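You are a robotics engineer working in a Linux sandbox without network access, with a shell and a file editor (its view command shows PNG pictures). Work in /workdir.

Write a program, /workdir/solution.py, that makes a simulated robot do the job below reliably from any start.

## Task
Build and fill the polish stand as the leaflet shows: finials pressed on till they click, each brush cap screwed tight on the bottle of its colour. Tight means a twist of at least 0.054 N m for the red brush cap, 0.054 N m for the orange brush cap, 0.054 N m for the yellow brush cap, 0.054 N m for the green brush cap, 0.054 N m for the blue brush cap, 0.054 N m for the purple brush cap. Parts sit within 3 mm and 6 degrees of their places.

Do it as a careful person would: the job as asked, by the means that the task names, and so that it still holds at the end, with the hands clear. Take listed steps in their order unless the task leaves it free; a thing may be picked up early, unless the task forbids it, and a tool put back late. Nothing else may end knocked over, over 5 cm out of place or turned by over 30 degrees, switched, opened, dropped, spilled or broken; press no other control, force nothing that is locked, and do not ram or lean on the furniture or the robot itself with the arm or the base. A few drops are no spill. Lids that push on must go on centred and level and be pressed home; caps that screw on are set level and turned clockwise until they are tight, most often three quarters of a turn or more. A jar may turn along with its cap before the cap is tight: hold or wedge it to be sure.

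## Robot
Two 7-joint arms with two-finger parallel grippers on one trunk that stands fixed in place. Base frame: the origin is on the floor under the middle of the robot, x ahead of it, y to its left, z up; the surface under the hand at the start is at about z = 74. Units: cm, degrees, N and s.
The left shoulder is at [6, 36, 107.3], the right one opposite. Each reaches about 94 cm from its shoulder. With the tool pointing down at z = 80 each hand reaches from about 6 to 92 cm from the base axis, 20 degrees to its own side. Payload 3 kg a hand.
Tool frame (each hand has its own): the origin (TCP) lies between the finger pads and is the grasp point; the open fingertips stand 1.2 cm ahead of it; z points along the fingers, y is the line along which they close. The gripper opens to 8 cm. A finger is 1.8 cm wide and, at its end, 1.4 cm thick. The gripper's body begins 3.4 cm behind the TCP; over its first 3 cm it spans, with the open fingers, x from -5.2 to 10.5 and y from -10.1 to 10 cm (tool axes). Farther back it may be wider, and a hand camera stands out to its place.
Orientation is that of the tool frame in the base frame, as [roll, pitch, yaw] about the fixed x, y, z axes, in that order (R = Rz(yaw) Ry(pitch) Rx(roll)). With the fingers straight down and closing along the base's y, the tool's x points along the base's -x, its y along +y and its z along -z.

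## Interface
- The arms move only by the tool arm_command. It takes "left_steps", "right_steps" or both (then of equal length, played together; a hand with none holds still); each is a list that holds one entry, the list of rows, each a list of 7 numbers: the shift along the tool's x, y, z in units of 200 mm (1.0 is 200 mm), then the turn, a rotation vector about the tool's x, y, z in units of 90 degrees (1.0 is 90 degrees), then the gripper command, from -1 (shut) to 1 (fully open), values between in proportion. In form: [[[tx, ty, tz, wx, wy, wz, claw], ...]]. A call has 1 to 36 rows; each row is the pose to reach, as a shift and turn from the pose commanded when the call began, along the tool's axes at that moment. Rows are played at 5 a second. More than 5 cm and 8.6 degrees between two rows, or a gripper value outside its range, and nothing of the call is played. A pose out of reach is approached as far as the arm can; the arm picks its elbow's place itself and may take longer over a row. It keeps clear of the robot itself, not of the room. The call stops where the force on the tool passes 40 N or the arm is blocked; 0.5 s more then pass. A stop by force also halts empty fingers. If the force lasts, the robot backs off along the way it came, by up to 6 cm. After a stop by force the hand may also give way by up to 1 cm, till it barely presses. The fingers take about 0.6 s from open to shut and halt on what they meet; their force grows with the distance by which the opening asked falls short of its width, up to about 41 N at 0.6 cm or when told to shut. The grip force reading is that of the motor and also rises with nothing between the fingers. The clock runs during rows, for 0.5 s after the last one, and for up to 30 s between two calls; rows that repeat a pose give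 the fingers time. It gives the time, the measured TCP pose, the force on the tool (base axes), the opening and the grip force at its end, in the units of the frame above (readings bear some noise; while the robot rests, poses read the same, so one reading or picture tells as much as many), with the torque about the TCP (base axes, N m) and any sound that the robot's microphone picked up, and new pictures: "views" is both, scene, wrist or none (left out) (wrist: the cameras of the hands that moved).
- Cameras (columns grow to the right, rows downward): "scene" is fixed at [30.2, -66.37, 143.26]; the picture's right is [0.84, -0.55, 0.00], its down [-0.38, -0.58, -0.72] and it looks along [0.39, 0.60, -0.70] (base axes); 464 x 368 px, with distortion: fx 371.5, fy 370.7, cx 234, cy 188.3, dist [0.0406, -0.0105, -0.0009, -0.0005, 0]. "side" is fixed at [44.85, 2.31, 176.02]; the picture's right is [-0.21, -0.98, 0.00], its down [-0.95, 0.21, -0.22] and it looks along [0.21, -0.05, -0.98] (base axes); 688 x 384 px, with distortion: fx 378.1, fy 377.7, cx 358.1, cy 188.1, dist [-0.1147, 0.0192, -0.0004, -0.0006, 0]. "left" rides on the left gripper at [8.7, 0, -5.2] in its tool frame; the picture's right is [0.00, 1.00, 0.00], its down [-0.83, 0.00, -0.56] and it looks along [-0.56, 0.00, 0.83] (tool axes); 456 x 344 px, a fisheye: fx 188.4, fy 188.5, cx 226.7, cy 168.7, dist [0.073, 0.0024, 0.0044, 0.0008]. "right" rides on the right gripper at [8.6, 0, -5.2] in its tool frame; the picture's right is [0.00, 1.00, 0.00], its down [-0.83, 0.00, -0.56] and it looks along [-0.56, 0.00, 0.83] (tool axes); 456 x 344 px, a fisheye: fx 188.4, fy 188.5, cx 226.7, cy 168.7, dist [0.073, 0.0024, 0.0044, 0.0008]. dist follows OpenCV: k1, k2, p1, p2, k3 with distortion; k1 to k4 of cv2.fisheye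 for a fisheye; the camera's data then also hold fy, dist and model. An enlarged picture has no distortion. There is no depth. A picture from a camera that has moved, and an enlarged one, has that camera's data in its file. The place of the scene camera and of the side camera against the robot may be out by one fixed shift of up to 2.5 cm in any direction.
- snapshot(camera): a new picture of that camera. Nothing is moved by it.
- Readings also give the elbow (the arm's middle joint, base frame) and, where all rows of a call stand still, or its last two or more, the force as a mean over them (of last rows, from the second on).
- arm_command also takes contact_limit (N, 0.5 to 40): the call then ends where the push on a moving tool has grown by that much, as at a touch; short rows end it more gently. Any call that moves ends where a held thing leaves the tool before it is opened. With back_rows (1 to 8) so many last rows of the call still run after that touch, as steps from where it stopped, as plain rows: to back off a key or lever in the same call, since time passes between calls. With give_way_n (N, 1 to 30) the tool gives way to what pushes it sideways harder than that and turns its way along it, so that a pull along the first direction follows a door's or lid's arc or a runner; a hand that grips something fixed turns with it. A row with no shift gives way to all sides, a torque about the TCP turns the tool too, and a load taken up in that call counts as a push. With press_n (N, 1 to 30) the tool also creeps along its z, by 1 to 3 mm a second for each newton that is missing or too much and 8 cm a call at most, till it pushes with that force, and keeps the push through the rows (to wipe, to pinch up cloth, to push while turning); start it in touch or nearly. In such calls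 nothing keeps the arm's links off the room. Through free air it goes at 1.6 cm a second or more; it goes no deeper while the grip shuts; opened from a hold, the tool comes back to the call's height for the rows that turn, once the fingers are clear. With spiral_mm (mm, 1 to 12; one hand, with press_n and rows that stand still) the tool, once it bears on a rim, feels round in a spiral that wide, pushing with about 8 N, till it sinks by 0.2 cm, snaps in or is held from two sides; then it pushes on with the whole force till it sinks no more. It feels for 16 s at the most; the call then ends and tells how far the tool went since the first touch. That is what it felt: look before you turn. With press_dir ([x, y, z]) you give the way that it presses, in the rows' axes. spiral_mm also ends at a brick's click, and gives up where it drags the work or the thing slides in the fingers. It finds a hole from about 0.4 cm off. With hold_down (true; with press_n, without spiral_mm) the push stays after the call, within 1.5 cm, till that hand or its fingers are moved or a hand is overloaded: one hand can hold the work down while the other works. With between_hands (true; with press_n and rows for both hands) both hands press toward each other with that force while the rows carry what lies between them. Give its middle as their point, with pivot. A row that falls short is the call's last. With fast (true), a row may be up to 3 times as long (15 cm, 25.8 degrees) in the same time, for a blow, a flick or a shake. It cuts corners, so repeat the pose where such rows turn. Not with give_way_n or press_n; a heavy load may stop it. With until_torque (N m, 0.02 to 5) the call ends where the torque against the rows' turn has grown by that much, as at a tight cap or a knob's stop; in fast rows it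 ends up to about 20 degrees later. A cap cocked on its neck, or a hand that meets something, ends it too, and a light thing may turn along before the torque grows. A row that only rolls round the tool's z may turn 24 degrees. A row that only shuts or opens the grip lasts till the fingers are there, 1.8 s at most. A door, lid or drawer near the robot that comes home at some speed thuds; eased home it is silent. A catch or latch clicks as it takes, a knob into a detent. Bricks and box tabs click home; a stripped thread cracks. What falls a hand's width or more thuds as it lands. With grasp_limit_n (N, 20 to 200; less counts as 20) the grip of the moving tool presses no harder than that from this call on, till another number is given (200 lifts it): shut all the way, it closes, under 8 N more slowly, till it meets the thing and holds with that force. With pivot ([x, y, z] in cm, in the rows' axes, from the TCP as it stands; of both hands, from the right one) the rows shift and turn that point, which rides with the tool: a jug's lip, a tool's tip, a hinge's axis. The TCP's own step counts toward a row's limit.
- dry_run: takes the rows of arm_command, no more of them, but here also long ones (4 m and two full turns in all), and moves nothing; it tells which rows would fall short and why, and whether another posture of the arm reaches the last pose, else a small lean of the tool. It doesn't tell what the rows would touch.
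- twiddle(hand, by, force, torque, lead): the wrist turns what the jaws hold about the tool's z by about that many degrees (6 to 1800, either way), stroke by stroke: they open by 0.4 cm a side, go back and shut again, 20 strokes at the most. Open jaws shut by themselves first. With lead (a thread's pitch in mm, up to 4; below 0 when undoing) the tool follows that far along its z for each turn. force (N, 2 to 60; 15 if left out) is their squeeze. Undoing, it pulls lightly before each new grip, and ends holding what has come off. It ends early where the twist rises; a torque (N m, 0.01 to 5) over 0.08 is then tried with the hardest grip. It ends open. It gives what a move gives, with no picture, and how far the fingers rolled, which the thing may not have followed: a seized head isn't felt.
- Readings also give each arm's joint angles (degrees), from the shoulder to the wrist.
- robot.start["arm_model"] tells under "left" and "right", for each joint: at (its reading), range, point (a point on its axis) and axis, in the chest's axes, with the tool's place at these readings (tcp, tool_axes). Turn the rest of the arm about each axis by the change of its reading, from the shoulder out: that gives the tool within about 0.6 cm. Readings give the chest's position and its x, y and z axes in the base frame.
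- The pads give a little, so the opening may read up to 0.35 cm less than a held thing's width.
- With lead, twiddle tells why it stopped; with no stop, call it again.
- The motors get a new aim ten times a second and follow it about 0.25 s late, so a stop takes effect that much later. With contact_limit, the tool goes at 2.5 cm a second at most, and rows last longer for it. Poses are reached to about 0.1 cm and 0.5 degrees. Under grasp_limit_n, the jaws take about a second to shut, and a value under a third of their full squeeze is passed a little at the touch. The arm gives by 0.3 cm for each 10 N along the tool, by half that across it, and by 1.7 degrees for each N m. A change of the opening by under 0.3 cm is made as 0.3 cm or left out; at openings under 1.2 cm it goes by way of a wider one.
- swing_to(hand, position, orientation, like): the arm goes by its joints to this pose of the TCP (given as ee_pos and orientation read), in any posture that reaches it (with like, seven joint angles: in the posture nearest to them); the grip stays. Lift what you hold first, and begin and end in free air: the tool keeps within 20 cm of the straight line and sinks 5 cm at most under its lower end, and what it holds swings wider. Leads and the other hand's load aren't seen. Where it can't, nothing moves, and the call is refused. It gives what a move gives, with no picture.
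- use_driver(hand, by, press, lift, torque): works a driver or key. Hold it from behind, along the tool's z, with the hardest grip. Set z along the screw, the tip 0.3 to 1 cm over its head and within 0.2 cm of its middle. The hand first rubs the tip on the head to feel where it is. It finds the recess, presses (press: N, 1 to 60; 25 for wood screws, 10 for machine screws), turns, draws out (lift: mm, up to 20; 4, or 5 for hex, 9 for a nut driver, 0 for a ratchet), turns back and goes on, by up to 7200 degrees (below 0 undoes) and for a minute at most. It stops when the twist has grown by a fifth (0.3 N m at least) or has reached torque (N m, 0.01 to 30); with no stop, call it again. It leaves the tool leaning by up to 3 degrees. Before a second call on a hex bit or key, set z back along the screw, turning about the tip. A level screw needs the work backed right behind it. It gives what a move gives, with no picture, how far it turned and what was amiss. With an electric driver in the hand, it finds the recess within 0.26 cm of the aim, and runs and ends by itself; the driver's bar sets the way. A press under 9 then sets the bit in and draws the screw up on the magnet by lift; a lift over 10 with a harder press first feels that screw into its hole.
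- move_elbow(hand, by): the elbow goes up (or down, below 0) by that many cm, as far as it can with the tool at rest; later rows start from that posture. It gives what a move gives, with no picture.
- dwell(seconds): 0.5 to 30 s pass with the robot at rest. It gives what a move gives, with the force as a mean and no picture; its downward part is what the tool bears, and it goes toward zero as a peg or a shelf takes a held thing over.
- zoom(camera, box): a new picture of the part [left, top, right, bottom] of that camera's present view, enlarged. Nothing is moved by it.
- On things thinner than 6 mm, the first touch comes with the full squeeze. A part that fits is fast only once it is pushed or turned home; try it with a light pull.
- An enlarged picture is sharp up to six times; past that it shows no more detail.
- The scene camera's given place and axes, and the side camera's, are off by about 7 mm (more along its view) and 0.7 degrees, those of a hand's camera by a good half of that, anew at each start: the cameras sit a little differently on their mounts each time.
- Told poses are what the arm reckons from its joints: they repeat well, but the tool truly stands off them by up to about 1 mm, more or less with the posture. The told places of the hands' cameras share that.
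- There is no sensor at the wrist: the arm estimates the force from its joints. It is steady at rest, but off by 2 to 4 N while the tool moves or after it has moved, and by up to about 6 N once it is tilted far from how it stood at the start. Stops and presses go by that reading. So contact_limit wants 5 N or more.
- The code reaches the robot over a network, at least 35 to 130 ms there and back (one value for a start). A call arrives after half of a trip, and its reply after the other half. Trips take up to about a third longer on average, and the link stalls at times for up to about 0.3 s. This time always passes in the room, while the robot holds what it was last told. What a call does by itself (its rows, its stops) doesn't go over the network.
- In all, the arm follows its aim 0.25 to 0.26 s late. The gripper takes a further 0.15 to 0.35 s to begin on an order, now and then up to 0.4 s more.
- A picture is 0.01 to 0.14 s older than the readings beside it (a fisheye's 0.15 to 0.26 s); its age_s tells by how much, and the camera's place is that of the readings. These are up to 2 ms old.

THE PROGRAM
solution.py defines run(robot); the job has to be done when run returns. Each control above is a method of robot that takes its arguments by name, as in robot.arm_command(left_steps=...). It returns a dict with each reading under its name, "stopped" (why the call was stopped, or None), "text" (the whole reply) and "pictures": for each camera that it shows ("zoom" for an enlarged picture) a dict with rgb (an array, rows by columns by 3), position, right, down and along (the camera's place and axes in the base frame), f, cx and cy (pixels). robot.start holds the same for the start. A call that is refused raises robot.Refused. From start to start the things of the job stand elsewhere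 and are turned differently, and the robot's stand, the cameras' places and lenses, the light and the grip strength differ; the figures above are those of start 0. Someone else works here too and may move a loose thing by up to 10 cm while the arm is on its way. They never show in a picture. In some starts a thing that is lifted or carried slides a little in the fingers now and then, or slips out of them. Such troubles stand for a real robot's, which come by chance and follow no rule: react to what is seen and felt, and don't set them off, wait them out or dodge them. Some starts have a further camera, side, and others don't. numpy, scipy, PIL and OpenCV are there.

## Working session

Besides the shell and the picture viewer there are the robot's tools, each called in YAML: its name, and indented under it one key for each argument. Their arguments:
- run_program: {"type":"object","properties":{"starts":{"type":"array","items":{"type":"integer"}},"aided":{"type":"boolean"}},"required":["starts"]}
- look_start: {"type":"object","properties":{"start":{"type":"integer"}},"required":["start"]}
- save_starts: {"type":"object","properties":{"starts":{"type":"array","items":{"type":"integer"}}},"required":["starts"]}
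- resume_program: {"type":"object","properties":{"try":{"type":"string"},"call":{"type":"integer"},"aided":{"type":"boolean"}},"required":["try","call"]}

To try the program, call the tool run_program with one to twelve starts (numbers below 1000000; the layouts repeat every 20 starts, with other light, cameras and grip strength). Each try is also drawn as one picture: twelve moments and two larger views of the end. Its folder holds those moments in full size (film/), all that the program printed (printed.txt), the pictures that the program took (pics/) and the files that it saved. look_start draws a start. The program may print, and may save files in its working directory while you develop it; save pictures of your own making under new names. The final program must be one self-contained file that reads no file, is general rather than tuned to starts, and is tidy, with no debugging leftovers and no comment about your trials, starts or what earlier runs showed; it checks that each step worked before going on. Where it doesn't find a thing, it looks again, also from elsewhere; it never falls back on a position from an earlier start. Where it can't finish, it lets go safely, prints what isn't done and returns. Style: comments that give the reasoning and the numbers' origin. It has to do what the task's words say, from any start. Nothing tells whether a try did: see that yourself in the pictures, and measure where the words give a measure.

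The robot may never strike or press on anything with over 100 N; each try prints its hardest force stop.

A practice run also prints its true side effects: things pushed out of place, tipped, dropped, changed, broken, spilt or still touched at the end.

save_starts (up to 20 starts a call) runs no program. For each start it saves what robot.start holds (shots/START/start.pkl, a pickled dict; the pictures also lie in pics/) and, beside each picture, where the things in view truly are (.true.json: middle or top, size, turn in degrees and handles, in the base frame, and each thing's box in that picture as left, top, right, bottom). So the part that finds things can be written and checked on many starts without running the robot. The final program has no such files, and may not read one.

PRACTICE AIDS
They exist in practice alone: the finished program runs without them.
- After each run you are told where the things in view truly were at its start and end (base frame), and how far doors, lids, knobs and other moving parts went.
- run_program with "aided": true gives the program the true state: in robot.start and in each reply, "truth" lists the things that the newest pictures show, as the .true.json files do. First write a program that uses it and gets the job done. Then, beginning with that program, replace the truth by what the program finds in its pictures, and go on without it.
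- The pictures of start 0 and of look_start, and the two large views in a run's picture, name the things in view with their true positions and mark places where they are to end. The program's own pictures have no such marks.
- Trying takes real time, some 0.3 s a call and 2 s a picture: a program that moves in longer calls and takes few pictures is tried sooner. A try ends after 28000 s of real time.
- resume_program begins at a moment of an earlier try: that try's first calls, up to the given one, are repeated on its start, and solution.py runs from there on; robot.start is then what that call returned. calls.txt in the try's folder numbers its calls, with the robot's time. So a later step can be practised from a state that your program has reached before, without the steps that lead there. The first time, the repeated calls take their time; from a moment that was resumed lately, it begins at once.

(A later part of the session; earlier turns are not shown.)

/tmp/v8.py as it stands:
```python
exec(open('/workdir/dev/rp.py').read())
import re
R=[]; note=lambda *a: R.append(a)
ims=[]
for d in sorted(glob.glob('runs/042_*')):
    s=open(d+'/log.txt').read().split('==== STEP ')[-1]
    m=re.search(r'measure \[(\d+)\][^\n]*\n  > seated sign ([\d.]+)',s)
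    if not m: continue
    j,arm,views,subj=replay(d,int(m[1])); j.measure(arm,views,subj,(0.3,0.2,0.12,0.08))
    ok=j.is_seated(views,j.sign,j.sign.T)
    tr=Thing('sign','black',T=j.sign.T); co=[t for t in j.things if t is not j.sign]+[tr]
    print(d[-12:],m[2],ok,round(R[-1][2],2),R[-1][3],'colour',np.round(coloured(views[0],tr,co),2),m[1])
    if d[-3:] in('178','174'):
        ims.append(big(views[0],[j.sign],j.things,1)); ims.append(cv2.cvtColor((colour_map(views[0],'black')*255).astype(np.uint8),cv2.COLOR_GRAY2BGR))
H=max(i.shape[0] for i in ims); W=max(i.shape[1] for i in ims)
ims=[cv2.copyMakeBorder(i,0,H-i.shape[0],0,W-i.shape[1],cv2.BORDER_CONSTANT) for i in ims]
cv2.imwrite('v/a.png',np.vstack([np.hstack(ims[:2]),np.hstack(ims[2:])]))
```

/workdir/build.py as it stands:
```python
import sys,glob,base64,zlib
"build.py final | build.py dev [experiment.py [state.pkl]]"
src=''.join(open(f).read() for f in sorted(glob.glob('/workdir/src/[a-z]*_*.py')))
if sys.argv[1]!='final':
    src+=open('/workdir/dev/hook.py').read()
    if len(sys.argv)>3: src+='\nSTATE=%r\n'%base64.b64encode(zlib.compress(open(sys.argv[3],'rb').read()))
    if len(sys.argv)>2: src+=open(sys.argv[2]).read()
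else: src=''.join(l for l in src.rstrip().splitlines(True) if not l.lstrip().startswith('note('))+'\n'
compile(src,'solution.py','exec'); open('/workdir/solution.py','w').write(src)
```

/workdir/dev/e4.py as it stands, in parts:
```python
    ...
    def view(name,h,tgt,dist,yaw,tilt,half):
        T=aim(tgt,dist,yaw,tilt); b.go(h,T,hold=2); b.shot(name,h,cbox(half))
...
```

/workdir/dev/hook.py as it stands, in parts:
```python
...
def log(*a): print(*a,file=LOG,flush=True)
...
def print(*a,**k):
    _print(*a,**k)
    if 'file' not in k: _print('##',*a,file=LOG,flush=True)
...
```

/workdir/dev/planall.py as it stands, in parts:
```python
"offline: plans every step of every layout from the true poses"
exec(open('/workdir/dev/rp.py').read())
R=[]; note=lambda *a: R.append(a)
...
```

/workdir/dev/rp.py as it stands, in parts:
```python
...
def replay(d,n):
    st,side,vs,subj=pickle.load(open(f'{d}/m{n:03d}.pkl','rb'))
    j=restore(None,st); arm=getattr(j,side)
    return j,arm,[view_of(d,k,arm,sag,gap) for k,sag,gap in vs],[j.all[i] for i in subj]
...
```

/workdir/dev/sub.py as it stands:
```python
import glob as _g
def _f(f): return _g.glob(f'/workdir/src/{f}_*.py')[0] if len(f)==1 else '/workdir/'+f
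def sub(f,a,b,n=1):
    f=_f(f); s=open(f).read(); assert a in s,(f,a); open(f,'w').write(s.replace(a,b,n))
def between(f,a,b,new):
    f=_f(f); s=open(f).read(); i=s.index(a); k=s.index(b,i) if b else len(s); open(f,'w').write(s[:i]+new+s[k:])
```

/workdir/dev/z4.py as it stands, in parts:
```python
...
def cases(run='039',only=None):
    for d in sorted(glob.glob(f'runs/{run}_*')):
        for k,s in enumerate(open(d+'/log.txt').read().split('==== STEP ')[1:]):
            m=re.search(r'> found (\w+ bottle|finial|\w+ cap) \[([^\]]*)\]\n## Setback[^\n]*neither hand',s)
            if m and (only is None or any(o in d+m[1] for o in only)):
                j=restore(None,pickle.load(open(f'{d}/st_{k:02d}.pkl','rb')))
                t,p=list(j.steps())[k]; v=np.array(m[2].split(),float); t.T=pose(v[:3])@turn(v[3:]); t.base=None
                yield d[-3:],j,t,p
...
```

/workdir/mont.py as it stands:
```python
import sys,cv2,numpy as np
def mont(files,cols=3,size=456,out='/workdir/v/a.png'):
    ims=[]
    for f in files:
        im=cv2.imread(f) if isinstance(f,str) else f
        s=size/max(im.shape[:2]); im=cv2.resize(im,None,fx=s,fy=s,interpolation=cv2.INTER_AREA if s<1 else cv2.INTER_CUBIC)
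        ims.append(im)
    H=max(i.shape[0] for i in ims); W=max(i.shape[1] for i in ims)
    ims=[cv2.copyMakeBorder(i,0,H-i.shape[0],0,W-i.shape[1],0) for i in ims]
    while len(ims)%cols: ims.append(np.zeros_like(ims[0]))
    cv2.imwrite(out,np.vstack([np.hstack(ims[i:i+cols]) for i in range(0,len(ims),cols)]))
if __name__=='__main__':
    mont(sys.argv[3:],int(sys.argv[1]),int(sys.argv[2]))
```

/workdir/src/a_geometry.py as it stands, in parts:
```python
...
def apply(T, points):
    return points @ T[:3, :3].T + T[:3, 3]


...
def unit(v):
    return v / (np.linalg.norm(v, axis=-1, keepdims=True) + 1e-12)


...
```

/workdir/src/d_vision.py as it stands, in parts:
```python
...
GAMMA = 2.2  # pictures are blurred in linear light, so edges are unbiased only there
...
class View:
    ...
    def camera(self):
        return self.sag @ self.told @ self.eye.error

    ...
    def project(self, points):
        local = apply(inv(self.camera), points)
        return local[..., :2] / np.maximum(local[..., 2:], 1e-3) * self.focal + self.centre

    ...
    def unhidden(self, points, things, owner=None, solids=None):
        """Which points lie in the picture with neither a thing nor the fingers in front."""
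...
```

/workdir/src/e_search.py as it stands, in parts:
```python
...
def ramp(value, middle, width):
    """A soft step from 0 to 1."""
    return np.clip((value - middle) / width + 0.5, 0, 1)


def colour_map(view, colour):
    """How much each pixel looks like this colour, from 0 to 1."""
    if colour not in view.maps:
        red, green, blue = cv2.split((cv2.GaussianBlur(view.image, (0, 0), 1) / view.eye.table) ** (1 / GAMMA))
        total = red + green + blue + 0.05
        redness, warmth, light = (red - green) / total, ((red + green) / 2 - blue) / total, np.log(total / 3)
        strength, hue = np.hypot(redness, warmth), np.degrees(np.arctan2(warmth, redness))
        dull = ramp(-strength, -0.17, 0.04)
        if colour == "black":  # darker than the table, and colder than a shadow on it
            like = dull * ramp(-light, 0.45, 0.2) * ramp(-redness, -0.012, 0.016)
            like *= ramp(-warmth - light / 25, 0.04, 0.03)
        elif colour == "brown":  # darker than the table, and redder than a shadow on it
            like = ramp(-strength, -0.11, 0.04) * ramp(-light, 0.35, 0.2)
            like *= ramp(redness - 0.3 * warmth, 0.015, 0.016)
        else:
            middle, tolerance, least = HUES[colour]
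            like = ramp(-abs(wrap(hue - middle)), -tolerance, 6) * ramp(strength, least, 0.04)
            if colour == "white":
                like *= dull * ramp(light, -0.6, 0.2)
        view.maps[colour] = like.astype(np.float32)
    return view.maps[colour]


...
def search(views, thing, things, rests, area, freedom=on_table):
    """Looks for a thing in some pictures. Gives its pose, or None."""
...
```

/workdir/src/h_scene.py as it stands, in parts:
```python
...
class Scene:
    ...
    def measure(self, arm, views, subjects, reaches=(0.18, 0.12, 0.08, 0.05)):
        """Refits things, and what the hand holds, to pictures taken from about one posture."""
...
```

View /workdir/v/a.png

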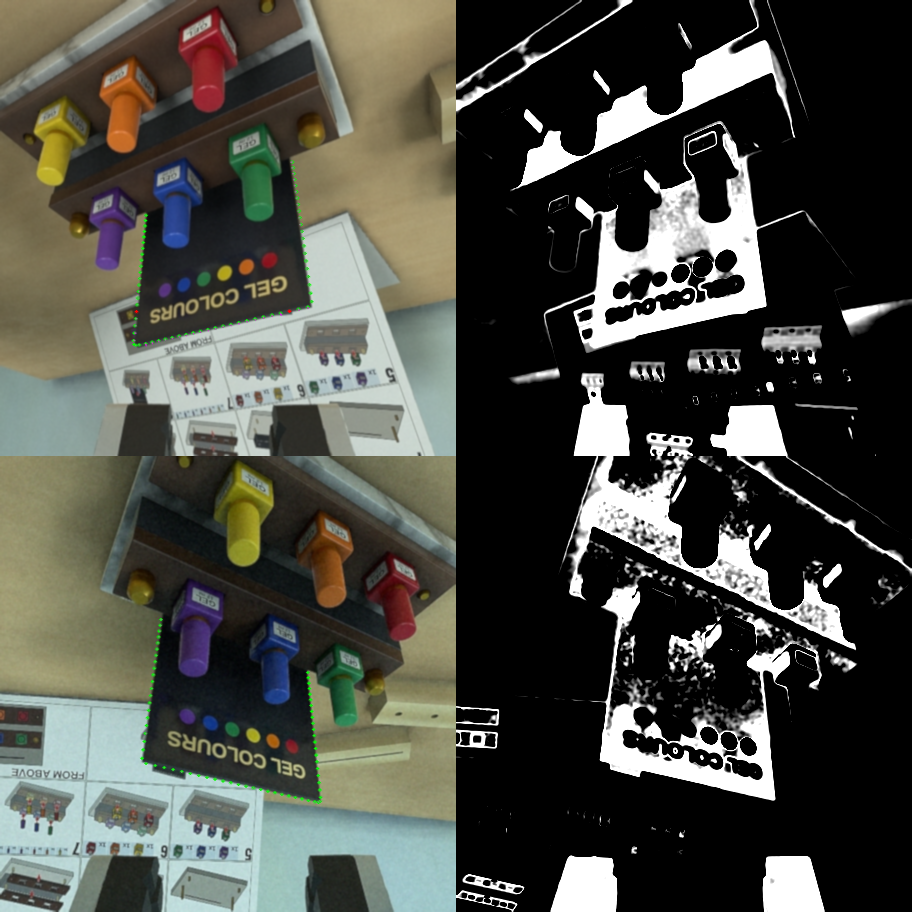

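```bash
cd /workdir; cat > /tmp/v9.py <<'E'
exec(open('/workdir/dev/rp.py').read())
import re
note=lambda *a: 0
def feats(view):
    red, green, blue = cv2.split((cv2.GaussianBlur(view.image, (0, 0), 1) / view.eye.table) ** (1 / GAMMA))
    total = red + green + blue + 0.05
    r, w, l = (red - green) / total, ((red + green) / 2 - blue) / total, np.log(total / 3)
    return np.dstack([r,w,np.hypot(r,w),l])
def px(view,t,things):
    skin = t.shape.skin[np.isin(t.shape.skin[:, 6], t.shape.painted)]
    eye = apply(inv(t.T), view.camera[:3, 3]); skin = skin[(unit(eye - skin[:, :3]) * skin[:, 3:6]).sum(1) > 0.25]
    P=apply(t.T,skin[:,:3]); seen=view.unhidden(P,things,t,skin[:,6].astype(int)); c,r=view.project(P[seen]).round().astype(int).T
    return feats(view)[r,c]
for d in sorted(glob.glob('runs/042_*'))+sorted(glob.glob('runs/041_*')):
    s=open(d+'/log.txt').read().split('==== STEP ')[-1]
    m=re.search(r'measure \[(\d+)\][^\n]*\n  > seated sign ([\d.]+)',s)
    if not m: continue
    j,arm,views,subj=replay(d,int(m[1])); j.measure(arm,views,subj,(0.3,0.2,0.12,0.08))
    print(d[-3:],*[f'{t.name[:8]} {np.median(px(views[0],t,j.things),0)}' for t in (j.sign,j.caps['blue'],j.caps['purple'],j.caps['green'])])
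E
python3 /tmp/v9.py
```

```text
172 sign [-0.03 -0.13  0.14 -1.78] blue cap [-0.09 -0.45  0.46 -0.71] purple c [ 0.09 -0.32  0.34 -0.67] green ca [-0.3  -0.03  0.3  -0.79]
173 sign [-0.04 -0.15  0.15 -1.71] blue cap [-0.08 -0.4   0.41 -0.72] purple c [ 0.08 -0.29  0.31 -0.71] green ca [-0.26 -0.04  0.27 -0.73]
174 sign [-0.04 -0.14  0.15 -1.71] blue cap [-0.09 -0.44  0.45 -0.68] purple c [ 0.09 -0.31  0.32 -0.63] green ca [-0.28 -0.03  0.28 -0.86]
175 sign [-0.03 -0.13  0.13 -1.89] blue cap [-0.08 -0.42  0.43 -0.76] purple c [ 0.09 -0.3   0.31 -0.79] green ca [-0.28 -0.02  0.28 -0.81]
176 sign [-0.03 -0.12  0.13 -1.9 ] blue cap [-0.08 -0.43  0.44 -0.72] purple c [ 0.09 -0.29  0.31 -0.78] green ca [-0.27 -0.03  0.27 -0.8 ]
177 sign [-0.04 -0.15  0.15 -1.85] blue cap [-0.1  -0.45  0.46 -0.7 ] purple c [ 0.09 -0.32  0.34 -0.62] green ca [-0.29 -0.03  0.29 -0.86]
178 sign [-0.06 -0.17  0.18 -1.84] blue cap [-0.09 -0.43  0.44 -0.7 ] purple c [ 0.08 -0.32  0.33 -0.53] green ca [-0.29 -0.04  0.3  -0.72]
179 sign [-0.04 -0.13  0.13 -1.82] blue cap [-0.08 -0.4   0.41 -0.74] purple c [ 0.08 -0.29  0.31 -0.76] green ca [-0.28 -0.03  0.28 -0.77]
182 sign [-0.04 -0.14  0.14 -1.88] blue cap [-0.08 -0.42  0.42 -0.83] purple c [ 0.09 -0.3   0.31 -0.81] green ca [-0.27 -0.03  0.27 -0.87]
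186 sign [-0.01 -0.1   0.1  -1.91] blue cap [-0.08 -0.42  0.42 -0.7 ] purple c [ 0.09 -0.29  0.31 -0.75] green ca [-0.27 -0.02  0.27 -0.72]
187 sign [-0.03 -0.13  0.14 -1.76] blue cap [-0.1  -0.45  0.47 -0.69] purple c [ 0.1  -0.31  0.33 -0.65] green ca [-0.29 -0.03  0.3  -0.82]
191 sign [-0.03 -0.13  0.13 -1.85] blue cap [-0.09 -0.45  0.46 -0.69] purple c [ 0.09 -0.31  0.33 -0.63] green ca [-0.29 -0.03  0.29 -0.88]
160 sign [-0.04 -0.13  0.14 -1.89] blue cap [-0.08 -0.42  0.43 -0.66] purple c [ 0.09 -0.29  0.31 -0.7 ] green ca [-0.27 -0.03  0.28 -0.62]
161 sign [-0.03 -0.14  0.14 -1.89] blue cap [-0.1  -0.46  0.47 -0.74] purple c [ 0.09 -0.32  0.34 -0.69] green ca [-0.3  -0.03  0.3  -0.87]
162 sign [-0.04 -0.14  0.15 -1.51] blue cap [-0.08 -0.42  0.43 -0.78] purple c [ 0.09 -0.29  0.3  -0.67] green ca [-0.28 -0.03  0.28 -0.68]
163 sign [-0.03 -0.12  0.13 -1.82] blue cap [-0.09 -0.45  0.45 -0.66] purple c [ 0.1  -0.31  0.32 -0.64] green ca [-0.29 -0.02  0.29 -0.84]
164 sign [-0.03 -0.14  0.15 -1.81] blue cap [-0.08 -0.43  0.44 -0.59] purple c [ 0.09 -0.31  0.33 -0.64] green ca [-0.29 -0.03  0.29 -0.71]
165 sign [-0.03 -0.13  0.13 -1.73] blue cap [-0.1  -0.46  0.47 -0.58] purple c [ 0.09 -0.32  0.33 -0.55] green ca [-0.29 -0.04  0.29 -0.77]
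166 sign [-0.01 -0.1   0.1  -1.93] blue cap [-0.07 -0.41  0.42 -0.78] purple c [ 0.09 -0.29  0.31 -0.77] green ca [-0.26 -0.02  0.27 -0.85]
168 sign [-0.02 -0.1   0.11 -2.14] blue cap [-0.08 -0.4   0.4  -1.04] purple c [ 0.1  -0.29  0.31 -0.82] green ca [-0.27 -0.01  0.27 -1.05]
169 sign [-0.03 -0.14  0.14 -1.85] blue cap [-0.09 -0.45  0.46 -0.72] purple c [ 0.09 -0.31  0.32 -0.71] green ca [-0.3  -0.04  0.3  -0.79]
170 sign [-0.03 -0.15  0.15 -2.09] blue cap [-0.08 -0.42  0.42 -0.73] purple c [ 0.09 -0.3   0.31 -0.69] green ca [-0.28 -0.03  0.29 -0.66]
```

```bash
cd /workdir; cat > /tmp/e5.py <<'E'
exec(open('/workdir/dev/sub.py').read())
sub('e','''        dull = ramp(-strength, -0.17, 0.04)
''','''        dull = ramp(-strength, np.where(light < -1.2, -0.23, -0.17), 0.04)  # deep shade is bluer
''')
E
python3 /tmp/e5.py; python3 /tmp/v8.py | cut -c1-40; cat runs/04[12]_*/log.txt runs/037_*/log.txt | grep -E '^  > (seated|confirm)' | sed -e 's/\[.*//' | python3 -c "
import sys,collections,numpy as np
D=collections.defaultdict(list)
for l in sys.stdin:
    p=l.split(); D[' '.join(p[1:-1])].append(float(p[-1]))
for k in sorted(D):
    v=np.array(D[k]); print('%-24s'%k,len(v),'low',np.sort(v[v<0.62]),'| lowest ok',np.sort(v[v>=0.62])[:5],'med',np.median(v))
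"
```

```text
042_start172 0.97 True 0.99 [ 0.07 -0.01
042_start173 0.89 True 0.98 [-0.05  0.01
042_start174 0.95 True 0.99 [ 0.08  0.01
042_start175 0.92 True 0.97 [-0.02  0.  
042_start176 0.94 True 0.99 [-0.02  0.01
042_start177 0.89 True 0.99 [ 0.04  0.01
042_start178 0.65 True 0.99 [-0.03  0.01
042_start179 0.98 True 0.98 [-0.04 -0.01
042_start182 0.91 True 0.99 [-0.02  0.01
042_start186 0.92 True 0.93 [-0.04 -0.  
042_start187 0.93 True 0.95 [ 0.03  0.03
042_start191 0.96 True 0.98 [ 0.02  0.01
confirm blue bottle      42 low [0.   0.04] | lowest ok [0.89 0.9  0.91 0.91 0.91] med 0.945
confirm blue cap         73 low [] | lowest ok [0.95 0.95 0.95 0.95 0.95] med 0.98
confirm finial           74 low [0. 0.] | lowest ok [0.94 0.96 0.96 0.96 0.96] med 0.99
confirm green bottle     40 low [0.05] | lowest ok [0.86 0.87 0.9  0.9  0.91] med 0.98
confirm green cap        71 low [] | lowest ok [0.94 0.94 0.94 0.95 0.95] med 0.97
confirm orange bottle    38 low [] | lowest ok [0.62 0.93 0.95 0.95 0.97] med 0.99
confirm orange cap       70 low [] | lowest ok [0.92 0.95 0.95 0.95 0.96] med 0.99
confirm purple bottle    38 low [0.04] | lowest ok [0.85 0.91 0.91 0.92 0.92] med 0.95
confirm purple cap       70 low [] | lowest ok [0.88 0.9  0.91 0.92 0.92] med 0.98
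confirm red bottle       43 low [0.11] | lowest ok [0.78 0.8  0.85 0.86 0.87] med 0.99
confirm red cap          70 low [] | lowest ok [0.92 0.95 0.95 0.96 0.96] med 0.97
confirm riser            46 low [0.31] | lowest ok [0.62 0.8  0.86 0.91 0.92] med 0.95
confirm sign             35 low [] | lowest ok [0.78 0.81 0.82 0.82 0.82] med 0.89
confirm well bar         78 low [0.19] | lowest ok [0.63 0.79 0.82 0.83 0.83] med 0.91
confirm yellow bottle    37 low [] | lowest ok [0.92 0.94 0.94 0.94 0.95] med 0.99
confirm yellow cap       71 low [] | lowest ok [0.93 0.94 0.94 0.96 0.97] med 0.99
seated blue bottle       43 low [0.14 0.15 0.16 0.17 0.17 0.18 0.2  0.26] | lowest ok [0.86 0.87 0.89 0.89 0.91] med 0.96
seated blue cap          71 low [] | lowest ok [0.91 0.92 0.93 0.95 0.95] med 0.98
seated finial            74 low [0.24 0.42] | lowest ok [0.77 0.77 0.77 0.79 0.8 ] med 0.88
seated green bottle      39 low [0.   0.   0.13] | lowest ok [0.82 0.85 0.88 0.89 0.9 ] med 0.98
seated green cap         70 low [] | lowest ok [0.95 0.95 0.95 0.95 0.96] med 0.98
seated orange bottle     38 low [0.19 0.2  0.22] | lowest ok [0.77 0.79 0.93 0.93 0.94] med 0.98
seated orange cap        70 low [] | lowest ok [0.82 0.85 0.92 0.93 0.95] med 0.98
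seated purple bottle     38 low [0.14 0.16 0.2 ] | lowest ok [0.87 0.87 0.89 0.91 0.92] med 0.97
seated purple cap        70 low [] | lowest ok [0.87 0.89 0.92 0.92 0.93] med 0.96
seated red bottle        41 low [0.15 0.16 0.17 0.18 0.22 0.26] | lowest ok [0.69 0.7  0.7  0.71 0.72] med 0.94
seated red cap           70 low [] | lowest ok [0.88 0.9  0.9  0.9  0.91] med 0.98
seated riser             46 low [0.   0.   0.16 0.16 0.17 0.17 0.17 0.19 0.2  0.24] | lowest ok [0.72 0.78 0.78 0.88 0.88] med 0.95
seated sign              43 low [0.45 0.51 0.52 0.56] | lowest ok [0.65 0.67 0.68 0.68 0.72] med 0.78
seated well bar          78 low [0.   0.14 0.23 0.25 0.27 0.3 ] | lowest ok [0.72 0.73 0.77 0.78 0.78] med 0.865
seated yellow bottle     36 low [0.16] | lowest ok [0.71 0.73 0.74 0.93 0.94] med 0.96
seated yellow cap        70 low [] | lowest ok [0.89 0.93 0.97 0.97 0.97] med 0.99
```

```bash
cd /workdir; python3 build.py final; python3 - <<'E'
import tokenize
for t in tokenize.generate_tokens(open('/workdir/solution.py').readline):
    if t.type==tokenize.COMMENT and not t.string.startswith('# ---'): print(t.start[0],t.string[2:])
E
grep -n "open(\|import \|print(" solution.py
```

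```text
25 Poses are 4 x 4 matrices; lengths are in cm and angles in degrees throughout.
28 height of the table top, from the task sheet
85 Shapes. One model per kind of thing serves for finding it, measuring it and keeping clear of it.
88 A solid is the room between five pairs of planes, which makes a box or an eight-sided prism.
102 point, tangent, two normals, rounding, two weights, solid
103 axis x, y, radius, z, normal r, normal z, side, solid
104 point, normal, solid
105 the solids that have the thing's own colour
130 corners are rounded, so stay off them
202 The outline of a round body runs where its normal is square to the line of sight.
243 The parts.
246 The parts' sizes were measured in enlarged pictures from the hand cameras, the depths of holes by
247 touch. In the slab's frame x points to the right and y to the back, as the leaflet draws it.
249 the tall posts
250 the short pins in front of them
302 where the black brush begins
322 What shows of a cap in the rack, and of the sign in its holder.
326 the middle of the pads in the tool frame
333 body
334 cable block
335 camera, stalk
342 wrist
351 the thing that it sits on or in
352 how often each grasp has been used on it
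359 Pictures and measuring.
362 pictures are blurred in linear light, so edges are unbiased only there
428 the mean along the edge evens out the grain
434 smaller steps are grain
494 An edge is good to half a pixel, and the models to about 0.02 cm.
518 Finding things by their colour.
521 Colours are judged against the table's, which takes out each camera's cast and exposure. Gloss
522 and blur only pull a colour toward the table's, so its hue holds: (hue, tolerance, least strength).
526 evidence for a thing in its place is 0.7 to 0.95; for a look-alike it stays under this
541 deep shade is bluer
542 darker than the table, and colder than a shadow on it
545 darker than the table, and redder than a shadow on it
595 no one picture holds the whole leaflet
644 Most blocks hold none of the colour and need no closer look.
652 beyond that is the wall
670 among equals the earlier start is the likelier
707 among equals the shorter slide is the likelier
713 the way that its weight draws it along the pads
714 half a step is within reach at its far end
722 Moving an arm.
725 fingers down, camera toward the robot
726 a height that clears everything on the table; the leaflet stands 26 tall
727 the part of a hand's picture that its body leaves free
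728 a hand's camera in the tool frame, from the task sheet
730 From the arm's model: the wrist's middle lies 20.7 behind the TCP and 8.8 toward the shoulder,
731 and can get 71.9 from the shoulder. The last joint turns 164 either way from its middle, and the
732 one before it bends back by 33 at most. The limits here leave a margin.
734 the forearm's axis is off its length by the crank
792 rows count from the pose last commanded, not from the one reached
797 the table's colour in this camera
798 the thing in the fingers, and its pose in the tool frame
799 as they were when it was grasped
801 whether a joint has met its stop
834 With the elbow up, the forearm slopes down; the hand can point but little above its line.
888 the sign reads 0.36
892 a bottle that hangs by its neck is 2 cm lower
902 past half a circle it has to go on counting, not jump back
920 20 rows turn by less than half a circle
955 Only the way up and the way down may pass as near to things as the two ends lie.
971 At rest in free air the arm is within 0.1 of its aim, unless a stop has muddled that.
1042 under 40, enlarging adds no detail
1053 Choosing grasps.
1056 the tool's pose in the thing's frame
1057 tools: the poses at both ends
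1058 the fingers come down this much wider than the thing
1060 the pads then just cover the corner
1086 Leaning back lets the camera see the riser's end, which tells if it slides along.
1090 With the fingers in two wells, nothing sticks out at the sides, where there is no room.
1095 By an upper corner, leaning outward along the sign, with the camera on either side.
1103 A high grip takes the hand over the caps in the rack; the round neck allows any turn.
1144 costs only grow, so the two ends need be weighed only for the front runner
1157 Keeping track of where things are.
1160 from the left
1162 the part of the table that the hands can get at
1163 a hand's yaws and tilts for a look from three sides
1164 x, y and tilt
1165 reaches for a fit that starts half a cm off
1167 The turns to try in a search. Sign and leaflet face the robot more or less.
1223 it takes two pictures to fix a point
1245 In the order of finding them: big things first, so that no small one is seen in them.
1314 only its posts tell front from back
1317 one more side at a time keeps each edge within reach
1325 the back of the table, for what stands tall
1334 each posture's sag
1338 it is looked for again when its turn has come
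1343 the camera's height and tilt are not known well yet
1374 sideways it cannot be told from a shift of the things
1383 it has only its play on the base
1416 What stands on top shows best. Where it is found, the group is turned about it till the
1417 edges of all fit.
1423 a true fit finds over 0.75 of the edges
1452 Taking things and setting them down.
1455 the task's 3 mm
1456 shut: their yaw, and half their width that way
1491 no grasp is to blame
1500 seen edge on, it shows too little
1520 While it still stands on its base its height is known, which makes this the best moment
1521 to measure how it lies in the fingers.
1524 that clears a bottle, known or not
1534 it hides a part
1550 it hides the slab, so a look past its side
1557 0.75 and up is usual
1587 Drawing 0.6 too far keeps the corner at the end; the sign gives way in the pads.
1588 Turning back 2.2 degrees too far then makes up for that at the hand's height.
1594 as it should lie now; the next look tells
1615 The load never lies in the fingers quite as planned, hence the slack.
1636 with one end held up, it may only have swung in the pads
1664 such a close look shows too little of the stand to go by
1690 within 30 degrees of upright, strain is right
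1731 The fingers may stand askew, since the thing turns with them as they shut.
1779 open fingers span 4 each way
1794 no further than it takes to keep it within reach
1799 by steps, so that it is not flung over
1806 The job.
1809 the height of a cap's rim over its bottle's foot
1810 N m; 0.054 is asked for, and the wrist's reading wavers by up to 0.06
1811 mm a turn: a cap sinks by 0.45 cm in the turn and a half that it takes
1826 a finial comes to rest 0.1 short of its click
1833 The front row first: a hand that turns there would strike the caps of the back row.
1876 the last go proves the one before: a tight cap turns no more
1886 It has bound part way, so it is cocked: undone, it settles level on the thread.
1942 it stands nowhere but in a slot, so it is best kept in the hand
1948 it fell into its place
1953 what else is loose may have been moved too
1978 there is no way to a free spot: down till it rests on something
1994 whatever it is, the hands have to let go and get clear
11:import collections
12:import contextlib
13:import functools
14:import heapq
15:import itertools
16:import math
17:import types
19:import cv2
20:import numpy as np
21:from numpy.linalg import inv
22:from scipy.spatial.transform import Rotation
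1967:                print(f"Setback at the {thing.name}: {new}.")
1993:        print("The stand is built and filled.")
1996:        print(f"Giving up: {trouble}. Not done: {', '.join(p.name for p in parts if p not in done)}.")
```

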